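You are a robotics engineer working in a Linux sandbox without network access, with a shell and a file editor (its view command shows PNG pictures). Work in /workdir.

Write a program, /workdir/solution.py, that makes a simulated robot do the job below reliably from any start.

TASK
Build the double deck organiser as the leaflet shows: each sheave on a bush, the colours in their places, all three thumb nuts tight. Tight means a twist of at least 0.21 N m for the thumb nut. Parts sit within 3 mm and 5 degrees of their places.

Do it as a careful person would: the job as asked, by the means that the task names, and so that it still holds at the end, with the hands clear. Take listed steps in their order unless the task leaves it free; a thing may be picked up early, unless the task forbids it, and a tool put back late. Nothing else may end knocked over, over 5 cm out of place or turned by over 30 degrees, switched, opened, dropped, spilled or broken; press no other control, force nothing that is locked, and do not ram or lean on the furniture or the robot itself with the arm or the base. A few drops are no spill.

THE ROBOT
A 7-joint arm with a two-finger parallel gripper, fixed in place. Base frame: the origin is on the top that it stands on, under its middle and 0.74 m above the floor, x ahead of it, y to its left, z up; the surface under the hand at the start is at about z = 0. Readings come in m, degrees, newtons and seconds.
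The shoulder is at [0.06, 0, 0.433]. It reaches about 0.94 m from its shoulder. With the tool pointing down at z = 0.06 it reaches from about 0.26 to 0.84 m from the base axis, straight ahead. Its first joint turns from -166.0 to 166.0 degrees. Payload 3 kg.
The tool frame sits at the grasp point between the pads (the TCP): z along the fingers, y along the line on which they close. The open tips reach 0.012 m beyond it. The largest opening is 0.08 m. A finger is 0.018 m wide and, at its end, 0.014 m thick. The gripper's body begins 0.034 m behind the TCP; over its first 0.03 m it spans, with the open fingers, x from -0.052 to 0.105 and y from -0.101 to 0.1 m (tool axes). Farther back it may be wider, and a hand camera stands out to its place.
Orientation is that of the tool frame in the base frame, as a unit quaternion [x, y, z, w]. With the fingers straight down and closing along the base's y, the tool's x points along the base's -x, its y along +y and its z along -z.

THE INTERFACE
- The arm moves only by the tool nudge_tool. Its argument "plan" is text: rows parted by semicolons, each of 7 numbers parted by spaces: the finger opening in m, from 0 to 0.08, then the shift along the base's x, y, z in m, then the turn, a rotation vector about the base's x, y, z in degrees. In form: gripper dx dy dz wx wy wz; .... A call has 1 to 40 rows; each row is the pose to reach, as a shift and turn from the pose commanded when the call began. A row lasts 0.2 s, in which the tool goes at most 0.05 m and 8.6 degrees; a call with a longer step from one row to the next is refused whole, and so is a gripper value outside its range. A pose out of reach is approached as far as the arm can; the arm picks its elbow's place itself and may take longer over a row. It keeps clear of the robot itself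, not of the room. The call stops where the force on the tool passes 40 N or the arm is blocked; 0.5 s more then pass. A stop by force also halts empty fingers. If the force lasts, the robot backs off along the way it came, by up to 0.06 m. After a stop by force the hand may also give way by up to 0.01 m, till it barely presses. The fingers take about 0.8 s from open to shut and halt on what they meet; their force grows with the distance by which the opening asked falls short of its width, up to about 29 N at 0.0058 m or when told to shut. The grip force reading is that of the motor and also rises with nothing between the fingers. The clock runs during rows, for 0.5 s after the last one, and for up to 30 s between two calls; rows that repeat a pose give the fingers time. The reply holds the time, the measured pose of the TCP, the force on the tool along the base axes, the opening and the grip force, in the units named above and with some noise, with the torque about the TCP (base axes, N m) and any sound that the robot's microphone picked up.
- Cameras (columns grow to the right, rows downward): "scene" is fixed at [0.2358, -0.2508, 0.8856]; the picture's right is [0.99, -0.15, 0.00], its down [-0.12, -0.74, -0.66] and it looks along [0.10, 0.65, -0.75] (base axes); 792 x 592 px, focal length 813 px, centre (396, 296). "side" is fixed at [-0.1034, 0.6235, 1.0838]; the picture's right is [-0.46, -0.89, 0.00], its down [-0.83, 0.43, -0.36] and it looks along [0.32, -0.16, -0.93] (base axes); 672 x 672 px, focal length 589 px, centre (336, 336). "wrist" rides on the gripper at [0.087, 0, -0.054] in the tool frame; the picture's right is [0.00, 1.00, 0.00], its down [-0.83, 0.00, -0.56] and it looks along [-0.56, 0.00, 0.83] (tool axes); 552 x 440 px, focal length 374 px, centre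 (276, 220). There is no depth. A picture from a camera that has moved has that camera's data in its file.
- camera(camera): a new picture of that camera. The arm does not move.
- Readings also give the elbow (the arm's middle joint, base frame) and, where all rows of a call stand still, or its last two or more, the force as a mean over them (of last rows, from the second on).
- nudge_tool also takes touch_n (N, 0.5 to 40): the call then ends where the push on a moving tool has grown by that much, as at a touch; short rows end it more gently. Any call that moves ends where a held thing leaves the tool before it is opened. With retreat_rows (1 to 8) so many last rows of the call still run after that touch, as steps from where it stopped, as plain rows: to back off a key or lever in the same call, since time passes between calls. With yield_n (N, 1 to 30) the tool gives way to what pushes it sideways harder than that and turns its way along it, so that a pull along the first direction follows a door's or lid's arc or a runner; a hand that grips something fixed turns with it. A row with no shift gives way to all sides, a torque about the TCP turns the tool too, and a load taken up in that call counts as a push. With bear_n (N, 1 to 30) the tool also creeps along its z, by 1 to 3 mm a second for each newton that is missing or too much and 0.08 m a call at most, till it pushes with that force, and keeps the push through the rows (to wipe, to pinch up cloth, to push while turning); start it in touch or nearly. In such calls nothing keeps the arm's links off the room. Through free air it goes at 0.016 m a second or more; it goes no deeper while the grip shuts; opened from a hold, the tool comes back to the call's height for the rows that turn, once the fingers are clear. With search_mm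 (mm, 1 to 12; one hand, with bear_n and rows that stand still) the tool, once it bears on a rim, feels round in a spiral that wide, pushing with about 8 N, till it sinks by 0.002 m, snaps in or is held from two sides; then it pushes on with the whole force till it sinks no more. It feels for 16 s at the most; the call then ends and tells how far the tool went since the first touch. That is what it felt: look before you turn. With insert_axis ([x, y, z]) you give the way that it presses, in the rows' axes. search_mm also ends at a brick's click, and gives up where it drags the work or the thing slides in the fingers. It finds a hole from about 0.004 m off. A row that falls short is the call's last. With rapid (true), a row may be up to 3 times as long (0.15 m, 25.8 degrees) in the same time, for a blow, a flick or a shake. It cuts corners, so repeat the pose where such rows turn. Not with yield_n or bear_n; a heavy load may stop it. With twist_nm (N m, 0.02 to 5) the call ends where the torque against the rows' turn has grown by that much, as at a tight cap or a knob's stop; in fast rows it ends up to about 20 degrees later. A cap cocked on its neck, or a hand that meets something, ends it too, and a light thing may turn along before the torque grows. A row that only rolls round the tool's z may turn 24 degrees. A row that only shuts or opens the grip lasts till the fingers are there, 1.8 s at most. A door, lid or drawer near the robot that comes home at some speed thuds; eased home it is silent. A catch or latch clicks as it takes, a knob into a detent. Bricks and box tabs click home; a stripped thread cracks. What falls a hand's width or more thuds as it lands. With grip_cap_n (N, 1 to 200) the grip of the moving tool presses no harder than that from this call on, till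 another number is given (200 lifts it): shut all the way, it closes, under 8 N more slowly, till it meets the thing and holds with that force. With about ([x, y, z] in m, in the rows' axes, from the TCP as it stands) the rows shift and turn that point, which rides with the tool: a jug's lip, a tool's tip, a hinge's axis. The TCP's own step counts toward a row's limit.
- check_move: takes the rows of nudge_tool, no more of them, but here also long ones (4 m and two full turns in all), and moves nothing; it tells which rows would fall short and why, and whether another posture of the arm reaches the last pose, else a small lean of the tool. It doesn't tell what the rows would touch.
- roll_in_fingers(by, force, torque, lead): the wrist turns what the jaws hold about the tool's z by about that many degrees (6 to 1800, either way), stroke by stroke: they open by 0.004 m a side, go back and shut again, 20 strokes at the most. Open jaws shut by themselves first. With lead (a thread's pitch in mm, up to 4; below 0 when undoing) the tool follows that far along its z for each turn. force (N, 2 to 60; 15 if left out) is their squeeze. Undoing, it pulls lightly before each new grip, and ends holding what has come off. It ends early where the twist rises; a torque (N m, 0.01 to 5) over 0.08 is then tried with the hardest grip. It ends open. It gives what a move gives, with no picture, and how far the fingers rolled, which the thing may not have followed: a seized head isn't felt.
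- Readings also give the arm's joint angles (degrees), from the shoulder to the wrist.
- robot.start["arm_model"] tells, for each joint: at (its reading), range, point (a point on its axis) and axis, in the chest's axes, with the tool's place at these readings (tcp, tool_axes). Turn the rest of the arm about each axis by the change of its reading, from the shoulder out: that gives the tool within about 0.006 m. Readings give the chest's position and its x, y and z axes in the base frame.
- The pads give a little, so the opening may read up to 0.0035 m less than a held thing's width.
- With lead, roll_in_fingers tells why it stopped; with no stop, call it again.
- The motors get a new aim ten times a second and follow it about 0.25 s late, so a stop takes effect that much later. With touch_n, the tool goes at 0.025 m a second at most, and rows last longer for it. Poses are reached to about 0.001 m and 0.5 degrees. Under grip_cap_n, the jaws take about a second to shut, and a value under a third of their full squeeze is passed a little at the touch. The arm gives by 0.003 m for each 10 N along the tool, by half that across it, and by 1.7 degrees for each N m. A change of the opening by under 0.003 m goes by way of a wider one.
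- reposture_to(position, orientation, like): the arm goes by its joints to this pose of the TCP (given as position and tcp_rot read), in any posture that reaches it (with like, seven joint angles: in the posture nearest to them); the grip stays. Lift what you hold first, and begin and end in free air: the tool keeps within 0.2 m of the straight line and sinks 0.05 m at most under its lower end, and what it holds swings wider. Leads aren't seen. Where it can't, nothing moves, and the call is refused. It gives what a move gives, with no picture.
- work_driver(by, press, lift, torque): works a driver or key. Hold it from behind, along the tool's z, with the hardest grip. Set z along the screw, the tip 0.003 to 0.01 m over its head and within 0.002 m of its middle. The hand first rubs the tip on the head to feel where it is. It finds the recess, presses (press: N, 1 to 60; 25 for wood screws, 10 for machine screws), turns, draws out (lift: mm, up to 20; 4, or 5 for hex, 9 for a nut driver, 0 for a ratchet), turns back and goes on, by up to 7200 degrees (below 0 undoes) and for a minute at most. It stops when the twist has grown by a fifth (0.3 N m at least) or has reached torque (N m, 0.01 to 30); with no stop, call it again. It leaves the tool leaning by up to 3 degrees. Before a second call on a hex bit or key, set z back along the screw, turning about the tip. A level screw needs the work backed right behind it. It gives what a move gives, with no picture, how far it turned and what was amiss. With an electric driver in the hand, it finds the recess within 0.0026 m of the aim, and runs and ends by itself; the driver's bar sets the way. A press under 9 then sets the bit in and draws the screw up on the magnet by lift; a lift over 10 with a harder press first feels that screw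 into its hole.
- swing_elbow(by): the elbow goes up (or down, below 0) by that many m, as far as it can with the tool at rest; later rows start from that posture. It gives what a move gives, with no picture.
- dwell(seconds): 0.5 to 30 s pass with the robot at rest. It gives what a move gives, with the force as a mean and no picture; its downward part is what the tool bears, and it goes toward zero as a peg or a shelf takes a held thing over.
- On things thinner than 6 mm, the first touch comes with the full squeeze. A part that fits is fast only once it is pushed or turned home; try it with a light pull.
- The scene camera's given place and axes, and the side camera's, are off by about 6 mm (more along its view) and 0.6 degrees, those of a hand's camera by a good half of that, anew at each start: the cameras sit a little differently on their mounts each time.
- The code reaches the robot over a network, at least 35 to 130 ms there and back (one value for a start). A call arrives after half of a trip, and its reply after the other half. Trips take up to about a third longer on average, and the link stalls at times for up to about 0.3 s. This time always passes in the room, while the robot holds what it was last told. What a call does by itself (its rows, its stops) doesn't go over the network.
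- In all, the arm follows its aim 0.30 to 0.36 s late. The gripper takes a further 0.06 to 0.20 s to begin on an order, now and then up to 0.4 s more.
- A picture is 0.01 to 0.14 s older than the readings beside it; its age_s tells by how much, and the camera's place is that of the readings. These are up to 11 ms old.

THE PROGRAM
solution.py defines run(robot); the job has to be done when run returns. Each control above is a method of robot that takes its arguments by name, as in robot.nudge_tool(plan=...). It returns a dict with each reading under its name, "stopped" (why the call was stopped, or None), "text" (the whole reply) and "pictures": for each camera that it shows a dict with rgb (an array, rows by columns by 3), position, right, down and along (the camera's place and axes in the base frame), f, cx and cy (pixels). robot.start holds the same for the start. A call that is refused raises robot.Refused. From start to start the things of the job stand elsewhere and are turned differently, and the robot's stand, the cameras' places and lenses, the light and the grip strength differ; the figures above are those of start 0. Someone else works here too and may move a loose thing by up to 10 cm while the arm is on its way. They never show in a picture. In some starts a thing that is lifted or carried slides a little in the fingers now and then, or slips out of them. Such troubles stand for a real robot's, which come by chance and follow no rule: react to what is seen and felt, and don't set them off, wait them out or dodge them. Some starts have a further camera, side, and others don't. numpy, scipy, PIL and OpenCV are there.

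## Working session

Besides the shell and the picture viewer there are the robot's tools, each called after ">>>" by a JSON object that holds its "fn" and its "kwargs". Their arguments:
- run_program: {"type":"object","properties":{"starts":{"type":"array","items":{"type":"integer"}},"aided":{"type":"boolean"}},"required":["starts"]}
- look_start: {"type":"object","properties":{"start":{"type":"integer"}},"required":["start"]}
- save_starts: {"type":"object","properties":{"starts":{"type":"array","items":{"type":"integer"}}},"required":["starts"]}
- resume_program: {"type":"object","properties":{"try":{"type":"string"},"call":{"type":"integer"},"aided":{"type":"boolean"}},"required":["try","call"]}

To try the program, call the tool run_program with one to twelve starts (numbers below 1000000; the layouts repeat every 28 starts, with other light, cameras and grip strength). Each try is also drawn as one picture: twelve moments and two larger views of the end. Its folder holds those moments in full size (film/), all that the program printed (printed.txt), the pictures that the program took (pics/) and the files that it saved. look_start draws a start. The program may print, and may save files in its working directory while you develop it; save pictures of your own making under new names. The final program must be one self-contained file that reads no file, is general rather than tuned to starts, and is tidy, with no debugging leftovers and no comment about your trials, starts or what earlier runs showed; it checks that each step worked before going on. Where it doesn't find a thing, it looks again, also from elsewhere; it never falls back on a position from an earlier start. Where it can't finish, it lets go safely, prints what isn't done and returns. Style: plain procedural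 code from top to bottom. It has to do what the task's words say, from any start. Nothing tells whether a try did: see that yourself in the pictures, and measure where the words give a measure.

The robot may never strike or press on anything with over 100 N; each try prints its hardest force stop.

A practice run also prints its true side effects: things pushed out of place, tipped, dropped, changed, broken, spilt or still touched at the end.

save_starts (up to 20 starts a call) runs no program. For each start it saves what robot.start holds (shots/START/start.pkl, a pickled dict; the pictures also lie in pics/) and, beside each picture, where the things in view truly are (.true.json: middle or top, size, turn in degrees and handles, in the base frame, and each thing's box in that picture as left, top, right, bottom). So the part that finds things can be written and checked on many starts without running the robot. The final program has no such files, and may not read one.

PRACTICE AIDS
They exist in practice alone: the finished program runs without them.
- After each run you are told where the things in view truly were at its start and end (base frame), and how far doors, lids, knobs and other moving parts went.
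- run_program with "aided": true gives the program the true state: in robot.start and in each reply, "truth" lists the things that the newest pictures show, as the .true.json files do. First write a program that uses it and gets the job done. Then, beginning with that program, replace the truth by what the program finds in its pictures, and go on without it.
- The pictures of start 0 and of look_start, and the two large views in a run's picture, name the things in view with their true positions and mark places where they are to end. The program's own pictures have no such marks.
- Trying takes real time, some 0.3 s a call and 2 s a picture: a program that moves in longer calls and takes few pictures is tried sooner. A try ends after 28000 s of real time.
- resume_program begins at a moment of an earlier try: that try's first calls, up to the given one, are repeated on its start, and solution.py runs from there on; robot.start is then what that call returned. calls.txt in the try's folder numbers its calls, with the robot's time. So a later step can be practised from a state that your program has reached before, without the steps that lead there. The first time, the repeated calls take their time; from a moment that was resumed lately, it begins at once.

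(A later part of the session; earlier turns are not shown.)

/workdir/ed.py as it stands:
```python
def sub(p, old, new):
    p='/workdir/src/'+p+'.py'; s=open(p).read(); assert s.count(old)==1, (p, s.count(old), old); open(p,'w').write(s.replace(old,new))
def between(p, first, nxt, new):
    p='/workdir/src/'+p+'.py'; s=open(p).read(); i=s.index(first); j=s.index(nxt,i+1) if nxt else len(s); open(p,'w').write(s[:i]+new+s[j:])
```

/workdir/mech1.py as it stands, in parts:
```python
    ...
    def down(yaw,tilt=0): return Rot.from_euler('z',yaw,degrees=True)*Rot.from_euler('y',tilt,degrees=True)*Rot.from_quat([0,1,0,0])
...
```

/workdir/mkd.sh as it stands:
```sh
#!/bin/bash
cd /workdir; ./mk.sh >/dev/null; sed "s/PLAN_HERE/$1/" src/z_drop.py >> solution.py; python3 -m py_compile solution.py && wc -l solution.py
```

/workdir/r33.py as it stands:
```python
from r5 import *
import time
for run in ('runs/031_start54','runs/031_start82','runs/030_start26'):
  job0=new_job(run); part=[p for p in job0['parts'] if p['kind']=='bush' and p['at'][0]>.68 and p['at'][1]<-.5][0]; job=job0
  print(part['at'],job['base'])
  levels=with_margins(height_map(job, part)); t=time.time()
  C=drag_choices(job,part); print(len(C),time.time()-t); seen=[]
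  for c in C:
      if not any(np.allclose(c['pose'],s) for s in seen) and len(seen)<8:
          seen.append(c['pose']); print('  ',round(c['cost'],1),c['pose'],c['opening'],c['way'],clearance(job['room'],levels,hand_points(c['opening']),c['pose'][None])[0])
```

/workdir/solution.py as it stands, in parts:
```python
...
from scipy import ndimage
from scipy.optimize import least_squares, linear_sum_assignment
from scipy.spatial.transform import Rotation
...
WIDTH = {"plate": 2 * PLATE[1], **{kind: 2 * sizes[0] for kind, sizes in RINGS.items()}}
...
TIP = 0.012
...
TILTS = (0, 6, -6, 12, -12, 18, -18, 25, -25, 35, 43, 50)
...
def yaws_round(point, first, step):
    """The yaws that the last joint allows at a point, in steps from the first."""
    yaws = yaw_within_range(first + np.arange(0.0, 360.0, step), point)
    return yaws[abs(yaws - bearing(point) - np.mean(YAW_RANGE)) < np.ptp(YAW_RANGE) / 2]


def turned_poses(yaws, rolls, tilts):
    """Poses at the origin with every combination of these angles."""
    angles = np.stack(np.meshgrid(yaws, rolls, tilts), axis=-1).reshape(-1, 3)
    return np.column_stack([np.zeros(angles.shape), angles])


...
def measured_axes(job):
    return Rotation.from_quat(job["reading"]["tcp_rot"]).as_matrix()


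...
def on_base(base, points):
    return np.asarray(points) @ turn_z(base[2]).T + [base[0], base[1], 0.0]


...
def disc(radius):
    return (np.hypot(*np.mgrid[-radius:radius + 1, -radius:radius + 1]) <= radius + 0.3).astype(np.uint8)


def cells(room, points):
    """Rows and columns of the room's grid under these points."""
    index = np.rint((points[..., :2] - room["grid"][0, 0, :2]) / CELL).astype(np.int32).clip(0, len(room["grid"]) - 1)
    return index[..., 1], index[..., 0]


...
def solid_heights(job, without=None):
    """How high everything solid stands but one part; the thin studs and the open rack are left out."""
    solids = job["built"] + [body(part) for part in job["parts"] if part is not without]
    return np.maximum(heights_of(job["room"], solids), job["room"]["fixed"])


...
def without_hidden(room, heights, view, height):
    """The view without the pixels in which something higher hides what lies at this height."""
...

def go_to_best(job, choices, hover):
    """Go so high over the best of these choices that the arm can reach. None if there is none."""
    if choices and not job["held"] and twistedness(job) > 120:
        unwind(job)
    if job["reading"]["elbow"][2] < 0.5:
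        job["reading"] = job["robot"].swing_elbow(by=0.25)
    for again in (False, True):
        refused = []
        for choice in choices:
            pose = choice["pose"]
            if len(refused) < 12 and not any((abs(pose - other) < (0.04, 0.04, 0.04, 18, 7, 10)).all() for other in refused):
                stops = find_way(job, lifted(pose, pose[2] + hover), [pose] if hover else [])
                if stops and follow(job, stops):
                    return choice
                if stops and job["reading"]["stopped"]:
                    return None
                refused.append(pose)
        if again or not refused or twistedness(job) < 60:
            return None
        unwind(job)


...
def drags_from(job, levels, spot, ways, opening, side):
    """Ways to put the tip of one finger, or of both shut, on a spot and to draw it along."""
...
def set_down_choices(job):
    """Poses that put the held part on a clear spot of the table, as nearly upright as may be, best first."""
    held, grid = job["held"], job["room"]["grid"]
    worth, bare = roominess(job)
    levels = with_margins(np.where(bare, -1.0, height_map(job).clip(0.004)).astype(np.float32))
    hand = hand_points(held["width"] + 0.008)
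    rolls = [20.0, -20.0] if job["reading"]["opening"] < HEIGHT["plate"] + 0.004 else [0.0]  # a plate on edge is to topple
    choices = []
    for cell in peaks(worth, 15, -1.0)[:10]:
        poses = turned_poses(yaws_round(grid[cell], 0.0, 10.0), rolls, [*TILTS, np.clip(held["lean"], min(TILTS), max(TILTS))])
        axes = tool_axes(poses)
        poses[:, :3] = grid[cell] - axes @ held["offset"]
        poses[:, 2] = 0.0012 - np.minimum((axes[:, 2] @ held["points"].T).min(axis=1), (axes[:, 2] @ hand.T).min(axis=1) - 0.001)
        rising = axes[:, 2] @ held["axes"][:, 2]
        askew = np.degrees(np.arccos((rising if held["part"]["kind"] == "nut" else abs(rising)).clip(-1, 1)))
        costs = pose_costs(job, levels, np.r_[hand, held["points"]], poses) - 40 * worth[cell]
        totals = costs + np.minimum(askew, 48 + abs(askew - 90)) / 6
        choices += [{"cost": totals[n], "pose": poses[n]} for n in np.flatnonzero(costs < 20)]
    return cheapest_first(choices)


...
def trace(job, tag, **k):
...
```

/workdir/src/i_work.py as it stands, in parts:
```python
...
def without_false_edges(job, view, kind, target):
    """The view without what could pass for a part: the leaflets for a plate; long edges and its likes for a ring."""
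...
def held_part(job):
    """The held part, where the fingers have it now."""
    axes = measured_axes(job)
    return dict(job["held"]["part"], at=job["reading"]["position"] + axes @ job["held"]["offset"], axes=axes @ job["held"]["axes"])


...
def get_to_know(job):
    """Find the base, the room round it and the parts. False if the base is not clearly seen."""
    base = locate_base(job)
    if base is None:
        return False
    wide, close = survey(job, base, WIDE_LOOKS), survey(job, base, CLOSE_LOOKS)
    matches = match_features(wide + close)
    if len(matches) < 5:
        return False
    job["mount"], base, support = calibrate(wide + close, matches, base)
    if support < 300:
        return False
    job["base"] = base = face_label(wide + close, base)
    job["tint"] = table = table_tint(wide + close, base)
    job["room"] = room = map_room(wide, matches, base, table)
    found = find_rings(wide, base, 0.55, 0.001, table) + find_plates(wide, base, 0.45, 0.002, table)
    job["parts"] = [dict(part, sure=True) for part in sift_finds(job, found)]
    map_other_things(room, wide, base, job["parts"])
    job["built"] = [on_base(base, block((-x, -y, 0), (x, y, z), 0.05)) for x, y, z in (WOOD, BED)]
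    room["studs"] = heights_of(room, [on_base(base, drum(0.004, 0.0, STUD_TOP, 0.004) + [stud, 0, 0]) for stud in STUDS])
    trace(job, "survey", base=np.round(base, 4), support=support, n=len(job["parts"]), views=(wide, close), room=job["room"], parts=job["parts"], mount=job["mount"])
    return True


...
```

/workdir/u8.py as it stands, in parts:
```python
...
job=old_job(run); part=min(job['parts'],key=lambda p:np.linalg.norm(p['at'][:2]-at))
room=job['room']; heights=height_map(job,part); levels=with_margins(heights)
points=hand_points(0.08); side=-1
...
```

```bash
cd /workdir; grep -l "refused" runs/0[23]*/printed.txt; cat > fin.sh <<'EOF'
#!/bin/bash
cd /workdir; cat src/[a-y]_*.py | grep -v '^ *trace(job' > solution.py; python3 -m py_compile solution.py; python3 lint.py; wc -l solution.py
EOF
chmod +x fin.sh; cat > lint.py <<'EOF'
import ast,re,builtins
s=open('solution.py').read(); T=ast.parse(s)
loads=[n.id for n in ast.walk(T) if isinstance(n,ast.Name) and isinstance(n.ctx,ast.Load)]
top=set()
for n in T.body:
    if isinstance(n,ast.FunctionDef): top.add(n.name)
    elif isinstance(n,ast.Assign): top|={x.id for t in n.targets for x in ast.walk(t) if isinstance(x,ast.Name)}
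    elif isinstance(n,(ast.Import,ast.ImportFrom)): top|={a.asname or a.name for a in n.names}
print('unused top',[t for t in top if t not in loads and t!='run'])
for f in T.body:
    if isinstance(f,ast.FunctionDef):
        st={n.id for n in ast.walk(f) if isinstance(n,ast.Name) and isinstance(n.ctx,ast.Store)}|{a.arg for g in ast.walk(f) if isinstance(g,(ast.FunctionDef,ast.Lambda)) for a in g.args.args+([g.args.kwarg] if g.args.kwarg else [])}|{g.name for g in ast.walk(f) if isinstance(g,(ast.FunctionDef,ast.ExceptHandler)) and g is not f}
        ld={n.id for n in ast.walk(f) if isinstance(n,ast.Name) and isinstance(n.ctx,ast.Load)}
        u=st-ld-{'_',None}; d=ld-st-top-set(dir(builtins)); sh=st&top
        if u or d or sh: print(f.name,'unused',u,'undefined',d,'shadows',sh)
print('long',[(i+1,len(l)) for i,l in enumerate(s.split('\n')) if len(l)>130])
print('words',re.findall(r'.*(?:trace|truth|debug|pickle|open\().*',s))
EOF
./fin.sh; python3 - <<'EOF'
import sys; sys.path.insert(0,'/workdir')
from solution import *
import scipy; print(scipy.__version__)
for f in (tool_axes,arm_strain):
    try: print(f(np.zeros((0,6))).shape)
    except Exception as e: print(f.__name__,repr(e))
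EOF
```

```text
runs/030_start23/printed.txt
runs/031_start54/printed.txt
unused top ['linear_sum_assignment']
adopt_measured_pose unused set() undefined set() shadows {'roll'}
find_boards unused set() undefined set() shadows {'foot'}
long [(821, 135), (1333, 138), (1402, 134), (1440, 132), (1448, 136), (1570, 133), (1665, 131)]
words []
2012 solution.py
1.16.1
(0, 3, 3)
(0,)
```

```bash
cd /workdir; awk 'length>124 {print NR": "$0}' solution.py
```

```text
33: WIDE_LOOKS = ((-0.42, 0.14, 0.45, -30, 5), (-0.33, 0.17, 0.45, -5, 3), (-0.28, 0.06, 0.46, -10, 20), (-0.12, -0.19, 0.46, 0, 25),
72: STEEP_TILTS, STEEP_ROLLS = (-32, -38, -44, 58, 66), (36, -36, 44, -44, 50, -50, 54, -54)  # with a finger tip on top of a part
432:     return {"kind": name.split()[-1], "name": name, "at": at, "axes": axes, "score": float(score), "tries": 0, "sure": False}
812:     """The rack is a frame under the plates: leave out of it where these views show the table and where a part reaches down."""
821:         room["rack"] = np.where(cv2.morphologyEx(rack.astype(np.uint8), cv2.MORPH_OPEN, disc(1)), room["round rack"], np.float32(-1.0))
1252:             if len(refused) < 12 and not any((abs(pose - other) < (0.04, 0.04, 0.04, 18, 7, 10)).all() for other in refused):
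1296:     on = [stud for stud in studs if np.hypot(*(on_base(job["base"], [stud, 0, 0]) - part["at"])[:2]) < WIDTH[part["kind"]] / 5]
1333:     return sorted((cost + (50 if plate else 300) * abs(along) + 900 * lift, along, aside, lift, min(width + 2 * (gap + abs(aside)), 0.08))
1402:         met, pushed = ((inner[:, 2] + 0.003 < heights[cells(room, inner + shifts[:, None])]).sum(axis=1) for heights in (firm, loose))
1403:         blocked, pushes = np.maximum.accumulate(met) > 1.1 * met[0] + 12 * plate, np.maximum.accumulate(pushed) > 1.1 * pushed[0]
1414:     corners = np.column_stack([-np.sign(axes[:, 2, :2].round(3)) * [0.009, 0.007 if side else 0.014], np.full(len(poses), TIP)])
1440:             spots.append((top + offset, [way for way, tip in zip(ways, tipping) if np.linalg.norm(offset + tip) < footing - 0.001]))
1448:         choices += [choice for fingers in ((0.0, 0), (0.08, 1), (0.08, -1)) for choice in drags_from(job, levels, spot, ways, *fingers)]
1463:         poses = turned_poses(yaws_round(grid[cell], 0.0, 10.0), rolls, [*TILTS, np.clip(held["lean"], min(TILTS), max(TILTS))])
1466:         poses[:, 2] = 0.0012 - np.minimum((axes[:, 2] @ held["points"].T).min(axis=1), (axes[:, 2] @ hand.T).min(axis=1) - 0.001)
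1570:     views = [without_hidden(job["room"], solid_heights(job), without_false_edges(job, view, part["kind"], part["at"]), part["at"][2])
1591:     near_table = cv2.dilate((job["room"]["bare"] & job["room"]["open"]).astype(np.uint8), disc(40))[cells(job["room"], grid)]
1665:     return dict(job["held"]["part"], at=job["reading"]["position"] + axes @ job["held"]["offset"], axes=axes @ job["held"]["axes"])
1760:     """Grip a part and lift it; where that cannot be done or keeps failing, draw it into the open. True if it is in the hand."""
```

```bash
cd /workdir; cat > e1.py <<'EOF'
from ed import *
import re
sub("a_head", "import least_squares, linear_sum_assignment", "import least_squares")
between("a_head", "WIDE_LOOKS", "CLOSE_LOOKS", '''WIDE_LOOKS = ((-0.42, 0.14, 0.45, -30, 5), (-0.33, 0.17, 0.45, -5, 3), (-0.28, 0.06, 0.46, -10, 20),
              (-0.12, -0.19, 0.46, 0, 25), (0.10, -0.20, 0.46, 0, 25), (0.10, 0.03, 0.46, 0, 25),
              (-0.12, 0.03, 0.46, 0, 25), (0.0, 0.17, 0.44, 10, 0), (0.14, -0.16, 0.45, 90, 12),
              (-0.04, -0.16, 0.46, 175, 15), (0.14, 0.0, 0.45, 80, 12))
''')
between("a_head", "STEEP_TILTS, ", "DRAGS =", '''STEEP_TILTS = (-32, -38, -44, 58, 66)  # these and the next only with a finger tip on top of a part
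STEEP_ROLLS = (36, -36, 44, -44, 50, -50, 54, -54)
''')
sub("e_parts", '''"axes": axes, "score": float(score), "tries": 0, "sure": False}''', '''"axes": axes, "score": float(score),
            "tries": 0, "sure": False}''')
sub("f_room", '''"""The rack is a frame under the plates: leave out of it where these views show the table and where a part reaches down."""''',
 '''"""The rack is a frame under the plates: it is not where these views show the table or where a part reaches down."""''')
sub("f_room", '''        room["rack"] = np.where(cv2.morphologyEx(rack.astype(np.uint8), cv2.MORPH_OPEN, disc(1)), room["round rack"], np.float32(-1.0))''',
 '''        rack = cv2.morphologyEx(rack.astype(np.uint8), cv2.MORPH_OPEN, disc(1))
        room["rack"] = np.where(rack, room["round rack"], np.float32(-1.0))''')
sub("h_plan", '''            if len(refused) < 12 and not any((abs(pose - other) < (0.04, 0.04, 0.04, 18, 7, 10)).all() for other in refused):
''', '''            if len(refused) < 12 and not near_any(pose, refused, (0.04, 0.04, 0.04, 18, 7, 10)):
''')
sub("h_plan", '''def go_to_best(''', '''def near_any(pose, others, tolerances):
    return any((abs(pose - other) < tolerances).all() for other in others)


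def go_to_best(''')
sub("h_plan", '''    on = [stud for stud in studs if np.hypot(*(on_base(job["base"], [stud, 0, 0]) - part["at"])[:2]) < WIDTH[part["kind"]] / 5]
''', '''    slack = WIDTH[part["kind"]] / 5
    on = [stud for stud in studs if np.hypot(*(on_base(job["base"], [stud, 0, 0]) - part["at"])[:2]) < slack]
''')
sub("h_plan", '''along, aside, lift, min(width + 2 * (gap + abs(aside)), 0.08))
''', '''along, aside, lift,
                   min(width + 2 * (gap + abs(aside)), 0.08))
''')
sub("h_plan", '''        met, pushed = ((inner[:, 2] + 0.003 < heights[cells(room, inner + shifts[:, None])]).sum(axis=1) for heights in (firm, loose))
        blocked, pushes = np.maximum.accumulate(met) > 1.1 * met[0] + 12 * plate, np.maximum.accumulate(pushed) > 1.1 * pushed[0]
''', '''        under = cells(room, inner + shifts[:, None])
        met, pushed = ((inner[:, 2] + 0.003 < heights[under]).sum(axis=1) for heights in (firm, loose))
        blocked = np.maximum.accumulate(met) > 1.1 * met[0] + 12 * plate
        pushes = np.maximum.accumulate(pushed) > 1.1 * pushed[0]
''')
sub("h_plan", '''    corners = np.column_stack([-np.sign(axes[:, 2, :2].round(3)) * [0.009, 0.007 if side else 0.014], np.full(len(poses), TIP)])
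''', '''    lowest = -np.sign(axes[:, 2, :2].round(3)) * [0.009, 0.007 if side else 0.014]
    corners = np.column_stack([lowest, np.full(len(poses), TIP)])
''')
sub("h_plan", '''            spots.append((top + offset, [way for way, tip in zip(ways, tipping) if np.linalg.norm(offset + tip) < footing - 0.001]))
''', '''            steady = [way for way, tip in zip(ways, tipping) if np.linalg.norm(offset + tip) < footing - 0.001]
            spots.append((top + offset, steady))
''')
sub("h_plan", '''        choices += [choice for fingers in ((0.0, 0), (0.08, 1), (0.08, -1)) for choice in drags_from(job, levels, spot, ways, *fingers)]
''', '''        for opening, side in ((0.0, 0), (0.08, 1), (0.08, -1)):
            choices += drags_from(job, levels, spot, ways, opening, side)
''')
sub("h_plan", '''        poses = turned_poses(yaws_round(grid[cell], 0.0, 10.0), rolls, [*TILTS, np.clip(held["lean"], min(TILTS), max(TILTS))])
''', '''        poses = turned_poses(yaws_round(grid[cell], 0.0, 10.0), rolls, tilts)
''')
sub("h_plan", '''# a plate on edge is to topple
''', '''# a plate on edge is to topple
    tilts = [*TILTS, np.clip(held["lean"], min(TILTS), max(TILTS))]
''')
sub("h_plan", '''        poses[:, 2] = 0.0012 - np.minimum((axes[:, 2] @ held["points"].T).min(axis=1), (axes[:, 2] @ hand.T).min(axis=1) - 0.001)
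''', '''        part_low, hand_low = ((axes[:, 2] @ points.T).min(axis=1) for points in (held["points"], hand))
        poses[:, 2] = 0.0012 - np.minimum(part_low, hand_low - 0.001)
''')
sub("i_work", '''    views = [without_hidden(job["room"], solid_heights(job), without_false_edges(job, view, part["kind"], part["at"]), part["at"][2])
             for view in views]
''', '''    views = [without_false_edges(job, view, part["kind"], part["at"]) for view in views]
    views = [without_hidden(job["room"], solid_heights(job), view, part["at"][2]) for view in views]
''')
sub("i_work", '''    near_table = cv2.dilate((job["room"]["bare"] & job["room"]["open"]).astype(np.uint8), disc(40))[cells(job["room"], grid)]
    heights = solid_heights(job)[cells(job["room"], grid)]
''', '''    under = cells(job["room"], grid)
    near_table = cv2.dilate((job["room"]["bare"] & job["room"]["open"]).astype(np.uint8), disc(40))[under]
    heights = solid_heights(job)[under]
''')
sub("i_work", '''    axes = measured_axes(job)
    return dict(job["held"]["part"], at=job["reading"]["position"] + axes @ job["held"]["offset"], axes=axes @ job["held"]["axes"])
''', '''    held, axes = job["held"], measured_axes(job)
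    return dict(held["part"], at=job["reading"]["position"] + axes @ held["offset"], axes=axes @ held["axes"])
''')
sub("i_work", '''"""Grip a part and lift it; where that cannot be done or keeps failing, draw it into the open. True if it is in the hand."""''',
 '''"""Grip and lift a part, or draw it into the open where that cannot be done or keeps failing. True if it is held."""''')
p='/workdir/src/i_work.py'; s=open(p).read()
s=re.sub(r'(?<![\w."])foot\(job\)','held_foot(job)',s); s=re.sub(r'(?<![\w."])roll\(job,','roll_nut(job,',s); open(p,'w').write(s)
EOF
python3 e1.py; ./fin.sh; grep -n "held_foot\|roll_nut" solution.py; awk 'length>124 {print NR": "$0}' solution.py; python3 r33.py | head -3
```

```text
unused top []
long []
words []
2029 solution.py
1833:def held_foot(job):
1839:    return job["reading"]["position"][2] - held_foot(job)[2]
1844:    if not (holds_squarely(job) and go_over_stud(job, stud, STUD_TOP + 0.018, held_foot(job)) and holds_squarely(job)):
1847:    lower(job, over_stud(job, stud, STUD_TOP + 0.004, held_foot(job))[0], 6.0, 0.006)
1862:    floor = max(NUT_START if kind == "nut" else seat, LOWEST_TCP - held_foot(job)[2])
1864:    goal = over_stud(job, stud, floor - 0.001, held_foot(job))[0]
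1904:def roll_nut(job, **how):
1925:    lowest = seat + held_foot(job)[2] - 0.0015
1929:        if roll_nut(job, by=float(np.clip(turn, 180, 1800)), torque=SEATING_TWIST, lead=PITCH if turn > 0 else 0.1):
1948:            roll_nut(job, by=-900, lead=-PITCH)
[ 0.694 -0.536  0.007] [ 0.425 -0.375  0.029]
32 14.693258047103882
   17.4 [  0.688  -0.561   0.065 -15.    -50.    -12.   ] 0.08 [-0.     0.048  0.   ] 0.0008
```

>>> {"fn": "run_program", "kwargs": {"starts": [200,201,202,203,204,205,206,207,208,209,210,211], "aided": false}}

```text
start 200: the program ran to its end; ended at 190 s after 116 calls; force stops 12, the hardest at 59 N; side effects: organiser base is still touched; picture: runs/034_start200/film.png
truly, at the start (base frame, m): axle bush middle [0.327, 0.633, 0.008], turned -56.0 degrees; red sheave middle [0.386, 0.255, 0.007], turned 141.0 degrees; axle bush middle [0.107, 0.48, 0.008], turned -169.0 degrees; white sheave middle [0.307, 0.184, 0.007], turned 1.0 degrees; axle bush middle [0.086, 0.672, 0.008], turned 142.0 degrees; green sheave middle [0.205, 0.159, 0.007], turned -86.0 degrees; middle plate middle [0.194, 0.427, 0.017], turned -93.0 degrees; axle bush middle [0.111, 0.424, 0.008], turned -47.0 degrees; yellow sheave middle [0.249, 0.258, 0.007], turned -63.0 degrees; axle bush middle [0.11, 0.622, 0.008], turned 114.0 degrees; blue sheave middle [0.058, 0.328, 0.007], turned 128.0 degrees; axle bush middle [0.367, 0.621, 0.008], turned -8.0 degrees; black sheave middle [0.177, 0.626, 0.007], turned -179.0 degrees; cover plate middle [0.268, 0.424, 0.017], turned -93.0 degrees; thumb nut middle [0.253, 0.671, 0.008], turned 52.0 degrees; thumb nut middle [0.277, 0.595, 0.008], turned 142.0 degrees
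truly, at the end (base frame, m): axle bush middle [0.375, 0.425, 0.03], turned -34.0 degrees; red sheave middle [0.386, 0.255, 0.007], turned 141.0 degrees; axle bush middle [0.107, 0.48, 0.008], turned -169.0 degrees; white sheave middle [0.307, 0.184, 0.007], turned 1.0 degrees; axle bush middle [0.086, 0.672, 0.008], turned 142.0 degrees; green sheave middle [0.205, 0.159, 0.007], turned -86.0 degrees; middle plate middle [0.194, 0.427, 0.017], turned -93.0 degrees; axle bush middle [0.111, 0.424, 0.008], turned -47.0 degrees; yellow sheave middle [0.249, 0.258, 0.007], turned -63.0 degrees; axle bush middle [0.11, 0.622, 0.008], turned 114.0 degrees; blue sheave middle [0.058, 0.328, 0.007], turned 128.0 degrees; axle bush middle [0.375, 0.487, 0.03], turned -44.0 degrees; black sheave middle [0.177, 0.626, 0.007], turned -179.0 degrees; cover plate middle [0.268, 0.424, 0.017], turned -93.0 degrees; thumb nut middle [0.253, 0.671, 0.008], turned 52.0 degrees; thumb nut middle [0.277, 0.595, 0.008], turned 142.0 degrees
not done: bush, bush, red sheave, white sheave, green sheave, middle plate, bush, bush, bush, yellow sheave, blue sheave, black sheave, cover plate, nut, nut, nut

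start 201: the program ran to its end; ended at 1449 s after 563 calls; force stops 0; side effects: none; picture: runs/034_start201/film.png
truly, at the start (base frame, m): axle bush middle [0.108, 0.496, 0.008], turned 95.0 degrees; red sheave middle [0.177, 0.234, 0.007], turned -88.0 degrees; axle bush middle [0.266, 0.534, 0.008], turned 113.0 degrees; white sheave middle [0.449, 0.101, 0.007], turned -51.0 degrees; axle bush middle [0.449, 0.278, 0.008], turned -92.0 degrees; green sheave middle [0.304, 0.222, 0.007], turned -121.0 degrees; middle plate middle [0.188, 0.375, 0.017], turned -90.0 degrees; axle bush middle [0.295, 0.659, 0.008], turned -99.0 degrees; yellow sheave middle [0.29, 0.121, 0.007], turned 169.0 degrees; axle bush middle [0.347, 0.557, 0.008], turned -83.0 degrees; blue sheave middle [0.392, 0.182, 0.007], turned 105.0 degrees; axle bush middle [0.475, 0.633, 0.008], turned -72.0 degrees; black sheave middle [0.055, 0.402, 0.007], turned -51.0 degrees; cover plate middle [0.262, 0.375, 0.017], turned -90.0 degrees; thumb nut middle [0.397, 0.54, 0.008], turned -25.0 degrees; thumb nut middle [0.439, 0.414, 0.008], turned 173.0 degrees
truly, at the end (base frame, m): axle bush middle [0.375, 0.375, 0.05], turned 95.0 degrees; red sheave middle [0.375, 0.438, 0.029], turned -26.0 degrees; white sheave middle [0.374, 0.375, 0.029], turned -40.0 degrees; axle bush middle [0.375, 0.437, 0.03], turned 17.0 degrees; green sheave middle [0.376, 0.312, 0.029], turned -121.0 degrees; middle plate middle [0.376, 0.375, 0.04], turned -90.0 degrees; axle bush middle [0.375, 0.313, 0.05], turned 146.0 degrees; yellow sheave middle [0.375, 0.436, 0.05], turned -27.0 degrees; axle bush middle [0.375, 0.375, 0.029], turned -113.0 degrees; blue sheave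 middle [0.375, 0.376, 0.05], turned 129.0 degrees; axle bush middle [0.375, 0.437, 0.05], turned -77.0 degrees; black sheave middle [0.376, 0.313, 0.05], turned -51.0 degrees; cover plate middle [0.376, 0.375, 0.061], turned -90.0 degrees; thumb nut middle [0.375, 0.375, 0.071], turned 2.0 degrees; thumb nut middle [0.375, 0.437, 0.071], turned -117.0 degrees; thumb nut middle [0.375, 0.313, 0.071], turned 38.0 degrees
the organiser is built and its nuts are tight

start 202: the program ran to its end; ended at 1648 s after 1018 calls; force stops 0; side effects: none; picture: runs/034_start202/film.png
truly, at the start (base frame, m): axle bush middle [0.432, 0.535, 0.008], turned -130.0 degrees; red sheave middle [0.206, 0.277, 0.007], turned -77.0 degrees; axle bush middle [0.107, 0.358, 0.008], turned -75.0 degrees; white sheave middle [0.301, 0.257, 0.007], turned -112.0 degrees; axle bush middle [0.259, 0.342, 0.008], turned 44.0 degrees; green sheave middle [0.092, 0.263, 0.007], turned -60.0 degrees; middle plate middle [0.205, 0.475, 0.017], turned -91.0 degrees; axle bush middle [0.081, 0.675, 0.008], turned -147.0 degrees; yellow sheave middle [0.238, 0.165, 0.007], turned -47.0 degrees; axle bush middle [0.387, 0.599, 0.008], turned 68.0 degrees; blue sheave middle [0.417, 0.245, 0.007], turned 164.0 degrees; axle bush middle [0.173, 0.682, 0.008], turned 15.0 degrees; black sheave middle [0.037, 0.518, 0.007], turned 58.0 degrees; cover plate middle [0.279, 0.473, 0.017], turned -91.0 degrees; thumb nut middle [0.201, 0.624, 0.008], turned -48.0 degrees; thumb nut middle [0.442, 0.452, 0.008], turned 110.0 degrees
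truly, at the end (base frame, m): axle bush middle [0.108, 0.441, 0.008], turned -150.0 degrees; red sheave middle [0.206, 0.277, 0.007], turned -77.0 degrees; axle bush middle [0.116, 0.361, 0.008], turned -73.0 degrees; white sheave middle [0.301, 0.257, 0.007], turned -112.0 degrees; axle bush middle [0.041, 0.387, 0.008], turned 40.0 degrees; green sheave middle [0.092, 0.263, 0.007], turned -60.0 degrees; middle plate middle [0.205, 0.475, 0.017], turned -91.0 degrees; axle bush middle [0.043, 0.613, 0.008], turned -146.0 degrees; yellow sheave middle [0.238, 0.165, 0.007], turned -47.0 degrees; axle bush middle [0.267, 0.325, 0.008], turned 77.0 degrees; blue sheave middle [0.417, 0.245, 0.007], turned 164.0 degrees; axle bush middle [0.115, 0.577, 0.008], turned -5.0 degrees; black sheave middle [0.037, 0.518, 0.007], turned 58.0 degrees; cover plate middle [0.279, 0.473, 0.017], turned -91.0 degrees; thumb nut middle [0.201, 0.624, 0.008], turned -48.0 degrees; thumb nut middle [0.442, 0.452, 0.008], turned 110.0 degrees
not done: bush, bush, bush, red sheave, white sheave, green sheave, middle plate, bush, bush, bush, yellow sheave, blue sheave, black sheave, cover plate, nut, nut, nut

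start 203: the program ran to its end; ended at 1398 s after 521 calls; force stops 0; side effects: none; picture: runs/034_start203/film.png
truly, at the start (base frame, m): axle bush middle [-0.013, -0.602, 0.008], turned -20.0 degrees; red sheave middle [-0.16, -0.429, 0.007], turned -47.0 degrees; axle bush middle [0.019, -0.38, 0.008], turned -142.0 degrees; white sheave middle [0.116, -0.251, 0.007], turned -127.0 degrees; axle bush middle [0.061, -0.516, 0.008], turned 178.0 degrees; green sheave middle [0.052, -0.299, 0.007], turned 137.0 degrees; middle plate middle [0.168, -0.433, 0.017], turned 135.0 degrees; axle bush middle [0.263, -0.511, 0.008], turned -136.0 degrees; yellow sheave middle [-0.087, -0.366, 0.007], turned 39.0 degrees; axle bush middle [0.239, -0.692, 0.008], turned 122.0 degrees; blue sheave middle [-0.048, -0.437, 0.007], turned -45.0 degrees; axle bush middle [0.415, -0.566, 0.008], turned 146.0 degrees; black sheave middle [0.292, -0.417, 0.007], turned 167.0 degrees; cover plate middle [0.115, -0.486, 0.017], turned 135.0 degrees; thumb nut middle [0.212, -0.354, 0.008], turned -108.0 degrees; thumb nut middle [0.34, -0.591, 0.008], turned -68.0 degrees
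truly, at the end (base frame, m): axle bush middle [0.035, -0.566, 0.029], turned 75.0 degrees; red sheave middle [0.08, -0.61, 0.029], turned -52.0 degrees; axle bush middle [-0.009, -0.522, 0.029], turned -142.0 degrees; white sheave middle [0.035, -0.566, 0.029], turned -157.0 degrees; axle bush middle [0.08, -0.61, 0.029], turned 88.0 degrees; green sheave middle [-0.009, -0.522, 0.029], turned 137.0 degrees; middle plate middle [0.035, -0.566, 0.04], turned 135.0 degrees; axle bush middle [0.08, -0.61, 0.05], turned -136.0 degrees; yellow sheave middle [0.08, -0.61, 0.05], turned -166.0 degrees; axle bush middle [0.036, -0.566, 0.05], turned 121.0 degrees; blue sheave middle [0.036, -0.565, 0.05], turned -34.0 degrees; axle bush middle [-0.008, -0.522, 0.05], turned 136.0 degrees; black sheave middle [-0.009, -0.522, 0.05], turned 167.0 degrees; cover plate middle [0.035, -0.566, 0.061], turned 135.0 degrees; thumb nut middle [0.036, -0.566, 0.071], turned 105.0 degrees; thumb nut middle [-0.008, -0.522, 0.071], turned -96.0 degrees
the organiser is built and its nuts are tight

start 204: the program ran to its end; ended at 1359 s after 519 calls; force stops 0; side effects: none; picture: runs/034_start204/film.png
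truly, at the start (base frame, m): axle bush middle [0.444, 0.465, 0.008], turned 170.0 degrees; red sheave middle [0.25, 0.264, 0.007], turned 129.0 degrees; axle bush middle [0.26, 0.579, 0.008], turned 171.0 degrees; white sheave middle [0.372, 0.166, 0.007], turned 31.0 degrees; axle bush middle [0.329, 0.574, 0.008], turned 12.0 degrees; green sheave middle [0.194, 0.163, 0.007], turned -23.0 degrees; middle plate middle [0.198, 0.448, 0.017], turned -96.0 degrees; axle bush middle [0.405, 0.691, 0.008], turned 126.0 degrees; yellow sheave middle [0.103, 0.347, 0.007], turned 122.0 degrees; axle bush middle [0.264, 0.67, 0.008], turned 125.0 degrees; blue sheave middle [0.336, 0.277, 0.007], turned 22.0 degrees; axle bush middle [0.347, 0.648, 0.008], turned -76.0 degrees; black sheave middle [0.101, 0.458, 0.007], turned -40.0 degrees; cover plate middle [0.271, 0.44, 0.017], turned -96.0 degrees; thumb nut middle [0.143, 0.577, 0.008], turned -86.0 degrees; thumb nut middle [0.056, 0.559, 0.008], turned 67.0 degrees
truly, at the end (base frame, m): axle bush middle [0.375, 0.487, 0.03], turned -101.0 degrees; red sheave middle [0.374, 0.487, 0.029], turned 145.0 degrees; axle bush middle [0.375, 0.364, 0.029], turned 171.0 degrees; white sheave middle [0.375, 0.426, 0.029], turned 52.0 degrees; axle bush middle [0.375, 0.425, 0.029], turned 12.0 degrees; green sheave middle [0.375, 0.364, 0.029], turned 126.0 degrees; middle plate middle [0.375, 0.426, 0.04], turned -90.0 degrees; axle bush middle [0.375, 0.426, 0.05], turned -33.0 degrees; yellow sheave middle [0.375, 0.487, 0.05], turned 122.0 degrees; axle bush middle [0.374, 0.363, 0.05], turned 125.0 degrees; blue sheave middle [0.375, 0.425, 0.05], turned 11.0 degrees; axle bush middle [0.375, 0.487, 0.05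], turned -77.0 degrees; black sheave middle [0.375, 0.364, 0.05], turned -30.0 degrees; cover plate middle [0.375, 0.425, 0.061], turned -90.0 degrees; thumb nut middle [0.375, 0.487, 0.071], turned -107.0 degrees; thumb nut middle [0.375, 0.363, 0.071], turned 38.0 degrees
the organiser is built and its nuts are tight

start 205: the program ran to its end; ended at 1731 s after 678 calls; force stops 0; side effects: none; picture: runs/034_start205/film.png
truly, at the start (base frame, m): axle bush middle [0.75, 0.078, 0.008], turned 75.0 degrees; red sheave middle [0.309, -0.075, 0.007], turned -115.0 degrees; axle bush middle [0.539, 0.167, 0.008], turned -24.0 degrees; white sheave middle [0.372, -0.325, 0.007], turned 26.0 degrees; axle bush middle [0.47, -0.144, 0.008], turned -90.0 degrees; green sheave middle [0.319, 0.136, 0.007], turned -54.0 degrees; middle plate middle [0.387, 0.091, 0.017], turned -130.0 degrees; axle bush middle [0.325, 0.223, 0.008], turned -10.0 degrees; yellow sheave middle [0.191, -0.069, 0.007], turned -133.0 degrees; axle bush middle [0.574, 0.126, 0.008], turned -61.0 degrees; blue sheave middle [0.37, -0.118, 0.007], turned 46.0 degrees; axle bush middle [0.595, 0.202, 0.008], turned 83.0 degrees; black sheave middle [0.26, 0.073, 0.007], turned -132.0 degrees; cover plate middle [0.444, 0.043, 0.017], turned -130.0 degrees; thumb nut middle [0.639, 0.138, 0.008], turned 101.0 degrees; thumb nut middle [0.61, 0.08, 0.008], turned 6.0 degrees
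truly, at the end (base frame, m): axle bush middle [0.495, -0.035, 0.05], turned 60.0 degrees; red sheave middle [0.539, 0.008, 0.029], turned -86.0 degrees; axle bush middle [0.451, -0.079, 0.029], turned -24.0 degrees; white sheave middle [0.494, -0.035, 0.029], turned 169.0 degrees; axle bush middle [0.539, 0.008, 0.029], turned 28.0 degrees; green sheave middle [0.451, -0.079, 0.029], turned 6.0 degrees; middle plate middle [0.495, -0.035, 0.04], turned -135.0 degrees; axle bush middle [0.451, -0.079, 0.05], turned -2.0 degrees; yellow sheave middle [0.539, 0.008, 0.05], turned -168.0 degrees; axle bush middle [0.495, -0.035, 0.029], turned -20.0 degrees; blue sheave middle [0.495, -0.035, 0.05], turned 46.0 degrees; axle bush middle [0.539, 0.008, 0.05], turned 88.0 degrees; black sheave middle [0.451, -0.08, 0.05], turned 68.0 degrees; cover plate middle [0.494, -0.036, 0.061], turned -135.0 degrees; thumb nut middle [0.495, -0.035, 0.071], turned 74.0 degrees; thumb nut middle [0.539, 0.008, 0.071], turned -166.0 degrees
the bush left the fingers
the bush left the fingers
the yellow sheave left the fingers
the nut left the fingers
the organiser is built and its nuts are tight

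start 206: the program ran to its end; ended at 1404 s after 504 calls; force stops 0; side effects: none; picture: runs/034_start206/film.png
truly, at the start (base frame, m): axle bush middle [0.071, 0.66, 0.008], turned -132.0 degrees; red sheave middle [0.191, 0.252, 0.007], turned 32.0 degrees; axle bush middle [0.214, 0.151, 0.008], turned 5.0 degrees; white sheave middle [0.306, 0.172, 0.007], turned 141.0 degrees; axle bush middle [0.392, 0.357, 0.008], turned -22.0 degrees; green sheave middle [0.109, 0.269, 0.007], turned -179.0 degrees; middle plate middle [0.138, 0.425, 0.017], turned -90.0 degrees; axle bush middle [0.389, 0.534, 0.008], turned -47.0 degrees; yellow sheave middle [0.047, 0.36, 0.007], turned -170.0 degrees; axle bush middle [0.27, 0.437, 0.008], turned 100.0 degrees; blue sheave middle [0.331, 0.252, 0.007], turned -11.0 degrees; axle bush middle [0.173, 0.652, 0.008], turned 28.0 degrees; black sheave middle [-0.008, 0.509, 0.007], turned 120.0 degrees; cover plate middle [0.212, 0.425, 0.017], turned -90.0 degrees; thumb nut middle [0.07, 0.489, 0.008], turned 162.0 degrees; thumb nut middle [0.321, 0.694, 0.008], turned 4.0 degrees
truly, at the end (base frame, m): axle bush middle [0.325, 0.363, 0.05], turned -132.0 degrees; red sheave middle [0.325, 0.488, 0.029], turned 117.0 degrees; axle bush middle [0.325, 0.426, 0.05], turned -74.0 degrees; white sheave middle [0.324, 0.425, 0.029], turned 151.0 degrees; axle bush middle [0.324, 0.425, 0.029], turned 54.0 degrees; green sheave middle [0.326, 0.364, 0.029], turned 26.0 degrees; middle plate middle [0.325, 0.425, 0.04], turned -90.0 degrees; axle bush middle [0.325, 0.363, 0.029], turned 52.0 degrees; yellow sheave middle [0.325, 0.487, 0.05], turned -140.0 degrees; axle bush middle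 [0.325, 0.487, 0.029], turned 10.0 degrees; blue sheave middle [0.325, 0.426, 0.05], turned -11.0 degrees; axle bush middle [0.325, 0.487, 0.05], turned 28.0 degrees; black sheave middle [0.325, 0.364, 0.05], turned 120.0 degrees; cover plate middle [0.324, 0.425, 0.061], turned -90.0 degrees; thumb nut middle [0.325, 0.425, 0.071], turned 69.0 degrees; thumb nut middle [0.325, 0.363, 0.071], turned -18.0 degrees
the organiser is built and its nuts are tight

start 207: the program ran to its end; ended at 1669 s after 728 calls; force stops 0; side effects: none; picture: runs/034_start207/film.png
truly, at the start (base frame, m): axle bush middle [0.401, 0.59, 0.008], turned 12.0 degrees; red sheave middle [0.272, 0.295, 0.007], turned -93.0 degrees; axle bush middle [0.111, 0.591, 0.008], turned -163.0 degrees; white sheave middle [0.369, 0.201, 0.007], turned 178.0 degrees; axle bush middle [0.432, 0.651, 0.008], turned -138.0 degrees; green sheave middle [0.089, 0.253, 0.007], turned 8.0 degrees; middle plate middle [0.187, 0.45, 0.017], turned -88.0 degrees; axle bush middle [0.294, 0.593, 0.008], turned -28.0 degrees; yellow sheave middle [0.237, 0.158, 0.007], turned -92.0 degrees; axle bush middle [0.216, 0.652, 0.008], turned 118.0 degrees; blue sheave middle [0.351, 0.272, 0.007], turned 94.0 degrees; axle bush middle [0.028, 0.589, 0.008], turned 45.0 degrees; black sheave middle [0.172, 0.271, 0.007], turned -99.0 degrees; cover plate middle [0.261, 0.452, 0.017], turned -88.0 degrees; thumb nut middle [0.076, 0.372, 0.008], turned -22.0 degrees; thumb nut middle [0.429, 0.49, 0.008], turned 21.0 degrees
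truly, at the end (base frame, m): axle bush middle [0.375, 0.488, 0.029], turned 89.0 degrees; red sheave middle [0.375, 0.488, 0.029], turned -127.0 degrees; axle bush middle [0.375, 0.425, 0.05], turned -163.0 degrees; white sheave middle [0.375, 0.426, 0.029], turned -28.0 degrees; axle bush middle [0.375, 0.363, 0.029], turned -166.0 degrees; green sheave middle [0.374, 0.363, 0.029], turned -34.0 degrees; middle plate middle [0.375, 0.425, 0.04], turned -90.0 degrees; axle bush middle [0.375, 0.426, 0.029], turned 178.0 degrees; yellow sheave middle [0.375, 0.488, 0.05], turned 52.0 degrees; axle bush middle [0.375, 0.488, 0.05], turned 104.0 degrees; blue sheave middle [0.375, 0.425, 0.05], turned 124.0 degrees; axle bush middle [0.375, 0.363, 0.05], turned 44.0 degrees; black sheave middle [0.374, 0.363, 0.05], turned -168.0 degrees; cover plate middle [0.375, 0.425, 0.061], turned -90.0 degrees; thumb nut middle [0.375, 0.363, 0.071], turned 12.0 degrees; thumb nut middle [0.375, 0.487, 0.071], turned 81.0 degrees
the bush left the fingers
the bush left the fingers
the bush left the fingers
the blue sheave left the fingers
the black sheave left the fingers
the organiser is built and its nuts are tight

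start 208: the program ran to its end; ended at 1314 s after 501 calls; force stops 0; side effects: none; picture: runs/034_start208/film.png
truly, at the start (base frame, m): axle bush middle [0.321, 0.343, 0.008], turned -148.0 degrees; red sheave middle [0.344, 0.184, 0.007], turned 141.0 degrees; axle bush middle [0.412, 0.671, 0.008], turned 177.0 degrees; white sheave middle [0.361, 0.268, 0.007], turned -5.0 degrees; axle bush middle [0.176, 0.684, 0.008], turned -56.0 degrees; green sheave middle [0.047, 0.353, 0.007], turned -117.0 degrees; middle plate middle [0.187, 0.428, 0.017], turned -88.0 degrees; axle bush middle [0.386, 0.6, 0.008], turned -3.0 degrees; yellow sheave middle [0.225, 0.158, 0.007], turned 65.0 degrees; axle bush middle [0.262, 0.558, 0.008], turned -72.0 degrees; blue sheave middle [0.428, 0.227, 0.007], turned 178.0 degrees; axle bush middle [0.214, 0.577, 0.008], turned 5.0 degrees; black sheave middle [0.262, 0.286, 0.007], turned -99.0 degrees; cover plate middle [0.26, 0.43, 0.017], turned -88.0 degrees; thumb nut middle [0.082, 0.626, 0.008], turned -65.0 degrees; thumb nut middle [0.16, 0.56, 0.008], turned -83.0 degrees
truly, at the end (base frame, m): axle bush middle [0.375, 0.488, 0.029], turned 121.0 degrees; red sheave middle [0.375, 0.488, 0.029], turned -58.0 degrees; axle bush middle [0.375, 0.425, 0.05], turned 172.0 degrees; white sheave middle [0.374, 0.426, 0.029], turned -11.0 degrees; axle bush middle [0.375, 0.363, 0.05], turned -44.0 degrees; green sheave middle [0.374, 0.364, 0.029], turned -117.0 degrees; middle plate middle [0.374, 0.426, 0.04], turned -90.0 degrees; axle bush middle [0.375, 0.363, 0.029], turned -43.0 degrees; yellow sheave middle [0.375, 0.488, 0.05], turned 150.0 degrees; axle bush middle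 [0.375, 0.426, 0.029], turned -54.0 degrees; blue sheave middle [0.374, 0.425, 0.05], turned -146.0 degrees; axle bush middle [0.375, 0.488, 0.05], turned 24.0 degrees; black sheave middle [0.374, 0.364, 0.05], turned -99.0 degrees; cover plate middle [0.375, 0.426, 0.061], turned -90.0 degrees; thumb nut middle [0.375, 0.363, 0.071], turned -91.0 degrees; thumb nut middle [0.375, 0.425, 0.071], turned -105.0 degrees
the organiser is built and its nuts are tight

start 209: the program ran to its end; ended at 1852 s after 710 calls; force stops 0; side effects: none; picture: runs/034_start209/film.png
truly, at the start (base frame, m): axle bush middle [0.535, -0.35, 0.008], turned 24.0 degrees; red sheave middle [0.495, -0.226, 0.007], turned 89.0 degrees; axle bush middle [0.564, -0.013, 0.008], turned 150.0 degrees; white sheave middle [0.191, -0.366, 0.007], turned -148.0 degrees; axle bush middle [0.517, -0.062, 0.008], turned 107.0 degrees; green sheave middle [0.368, -0.013, 0.007], turned -57.0 degrees; middle plate middle [0.299, -0.131, 0.017], turned -173.0 degrees; axle bush middle [0.511, -0.003, 0.008], turned -124.0 degrees; yellow sheave middle [0.142, -0.257, 0.007], turned -166.0 degrees; axle bush middle [0.61, -0.187, 0.008], turned 115.0 degrees; blue sheave middle [0.161, -0.068, 0.007], turned 177.0 degrees; axle bush middle [0.332, -0.382, 0.008], turned -169.0 degrees; black sheave middle [0.265, -0.006, 0.007], turned 72.0 degrees; cover plate middle [0.308, -0.204, 0.017], turned -173.0 degrees; thumb nut middle [0.57, -0.303, 0.008], turned 104.0 degrees; thumb nut middle [0.515, -0.16, 0.008], turned 82.0 degrees
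truly, at the end (base frame, m): axle bush middle [0.375, -0.325, 0.03], turned -21.0 degrees; red sheave middle [0.438, -0.326, 0.029], turned 69.0 degrees; axle bush middle [0.313, -0.325, 0.051], turned 151.0 degrees; white sheave middle [0.375, -0.324, 0.029], turned -102.0 degrees; axle bush middle [0.437, -0.325, 0.051], turned 107.0 degrees; green sheave middle [0.313, -0.326, 0.029], turned -57.0 degrees; middle plate middle [0.374, -0.325, 0.04], turned 180.0 degrees; axle bush middle [0.375, -0.325, 0.051], turned -124.0 degrees; yellow sheave middle [0.437, -0.324, 0.05], turned -33.0 degrees; axle bush middle [0.313, -0.325, 0.03], turned 119.0 degrees; blue sheave middle [0.114, -0.073, 0.007], turned 8.0 degrees; axle bush middle [0.437, -0.325, 0.03], turned -78.0 degrees; black sheave middle [0.265, -0.006, 0.007], turned 72.0 degrees; cover plate middle [0.308, -0.204, 0.017], turned -173.0 degrees; thumb nut middle [0.57, -0.303, 0.008], turned 104.0 degrees; thumb nut middle [0.515, -0.16, 0.008], turned 82.0 degrees
the blue sheave left the fingers
not done: blue sheave, black sheave, cover plate, nut, nut, nut

start 210: the program ran to its end; ended at 1316 s after 500 calls; force stops 0; side effects: none; picture: runs/034_start210/film.png
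truly, at the start (base frame, m): axle bush middle [0.239, 0.664, 0.008], turned 20.0 degrees; red sheave middle [0.121, 0.386, 0.007], turned 4.0 degrees; axle bush middle [0.136, 0.509, 0.008], turned 29.0 degrees; white sheave middle [0.514, 0.136, 0.007], turned 93.0 degrees; axle bush middle [0.034, 0.493, 0.008], turned -137.0 degrees; green sheave middle [0.247, 0.187, 0.007], turned -145.0 degrees; middle plate middle [0.207, 0.416, 0.017], turned -95.0 degrees; axle bush middle [0.205, 0.588, 0.008], turned 179.0 degrees; yellow sheave middle [0.402, 0.151, 0.007], turned 75.0 degrees; axle bush middle [0.185, 0.55, 0.008], turned -18.0 degrees; blue sheave middle [0.395, 0.233, 0.007], turned -179.0 degrees; axle bush middle [0.295, 0.566, 0.008], turned 72.0 degrees; black sheave middle [0.201, 0.275, 0.007], turned -85.0 degrees; cover plate middle [0.281, 0.409, 0.017], turned -95.0 degrees; thumb nut middle [0.148, 0.613, 0.008], turned 48.0 degrees; thumb nut middle [0.421, 0.679, 0.008], turned 113.0 degrees
truly, at the end (base frame, m): axle bush middle [0.375, 0.425, 0.05], turned 20.0 degrees; red sheave middle [0.375, 0.488, 0.029], turned -50.0 degrees; axle bush middle [0.375, 0.488, 0.05], turned 24.0 degrees; white sheave middle [0.375, 0.426, 0.029], turned -123.0 degrees; axle bush middle [0.375, 0.364, 0.05], turned -137.0 degrees; green sheave middle [0.374, 0.364, 0.029], turned -6.0 degrees; middle plate middle [0.374, 0.426, 0.04], turned -90.0 degrees; axle bush middle [0.375, 0.363, 0.03], turned 178.0 degrees; yellow sheave middle [0.375, 0.488, 0.05], turned -65.0 degrees; axle bush middle [0.375, 0.426, 0.03], turned -19.0 degrees; blue sheave middle [0.376, 0.426, 0.05], turned -153.0 degrees; axle bush middle [0.375, 0.488, 0.03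], turned 67.0 degrees; black sheave middle [0.375, 0.364, 0.05], turned -84.0 degrees; cover plate middle [0.375, 0.425, 0.061], turned -90.0 degrees; thumb nut middle [0.375, 0.363, 0.071], turned 25.0 degrees; thumb nut middle [0.375, 0.425, 0.071], turned 94.0 degrees
the organiser is built and its nuts are tight

start 211: the program ran to its end; ended at 1650 s after 674 calls; force stops 0; side effects: none; picture: runs/034_start211/film.png
truly, at the start (base frame, m): axle bush middle [0.802, 0.189, 0.008], turned 85.0 degrees; red sheave middle [0.434, -0.204, 0.007], turned -26.0 degrees; axle bush middle [0.633, 0.319, 0.008], turned 176.0 degrees; white sheave middle [0.367, -0.111, 0.007], turned 128.0 degrees; axle bush middle [0.579, 0.121, 0.008], turned 60.0 degrees; green sheave middle [0.337, 0.029, 0.007], turned 148.0 degrees; middle plate middle [0.433, 0.168, 0.017], turned -135.0 degrees; axle bush middle [0.649, 0.196, 0.008], turned 101.0 degrees; yellow sheave middle [0.266, -0.037, 0.007], turned -122.0 degrees; axle bush middle [0.42, -0.004, 0.008], turned 86.0 degrees; blue sheave middle [0.294, 0.192, 0.007], turned 88.0 degrees; axle bush middle [0.696, 0.291, 0.008], turned -124.0 degrees; black sheave middle [0.523, 0.296, 0.007], turned 88.0 degrees; cover plate middle [0.486, 0.115, 0.017], turned -135.0 degrees; thumb nut middle [0.697, 0.216, 0.008], turned -154.0 degrees; thumb nut middle [0.481, 0.361, 0.008], turned 130.0 degrees
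truly, at the end (base frame, m): axle bush middle [0.609, 0.079, 0.05], turned -44.0 degrees; red sheave middle [0.61, 0.079, 0.029], turned -26.0 degrees; axle bush middle [0.522, -0.008, 0.05], turned 176.0 degrees; white sheave middle [0.566, 0.036, 0.029], turned -81.0 degrees; axle bush middle [0.61, 0.079, 0.029], turned -30.0 degrees; green sheave middle [0.522, -0.009, 0.029], turned 147.0 degrees; middle plate middle [0.566, 0.035, 0.04], turned -135.0 degrees; axle bush middle [0.522, -0.009, 0.03], turned 102.0 degrees; yellow sheave middle [0.609, 0.079, 0.05], turned 99.0 degrees; axle bush middle [0.566, 0.036, 0.029], turned 105.0 degrees; blue sheave middle [0.566, 0.035, 0.05], turned 88.0 degrees; axle bush middle [0.566, 0.035, 0.05], turned 100.0 degrees; black sheave middle [0.522, -0.008, 0.05], turned 88.0 degrees; cover plate middle [0.565, 0.035, 0.061], turned -135.0 degrees; thumb nut middle [0.566, 0.035, 0.071], turned 152.0 degrees; thumb nut middle [0.522, -0.008, 0.071], turned 107.0 degrees
the middle plate left the fingers
the middle plate left the fingers
the nut left the fingers
the organiser is built and its nuts are tight
```

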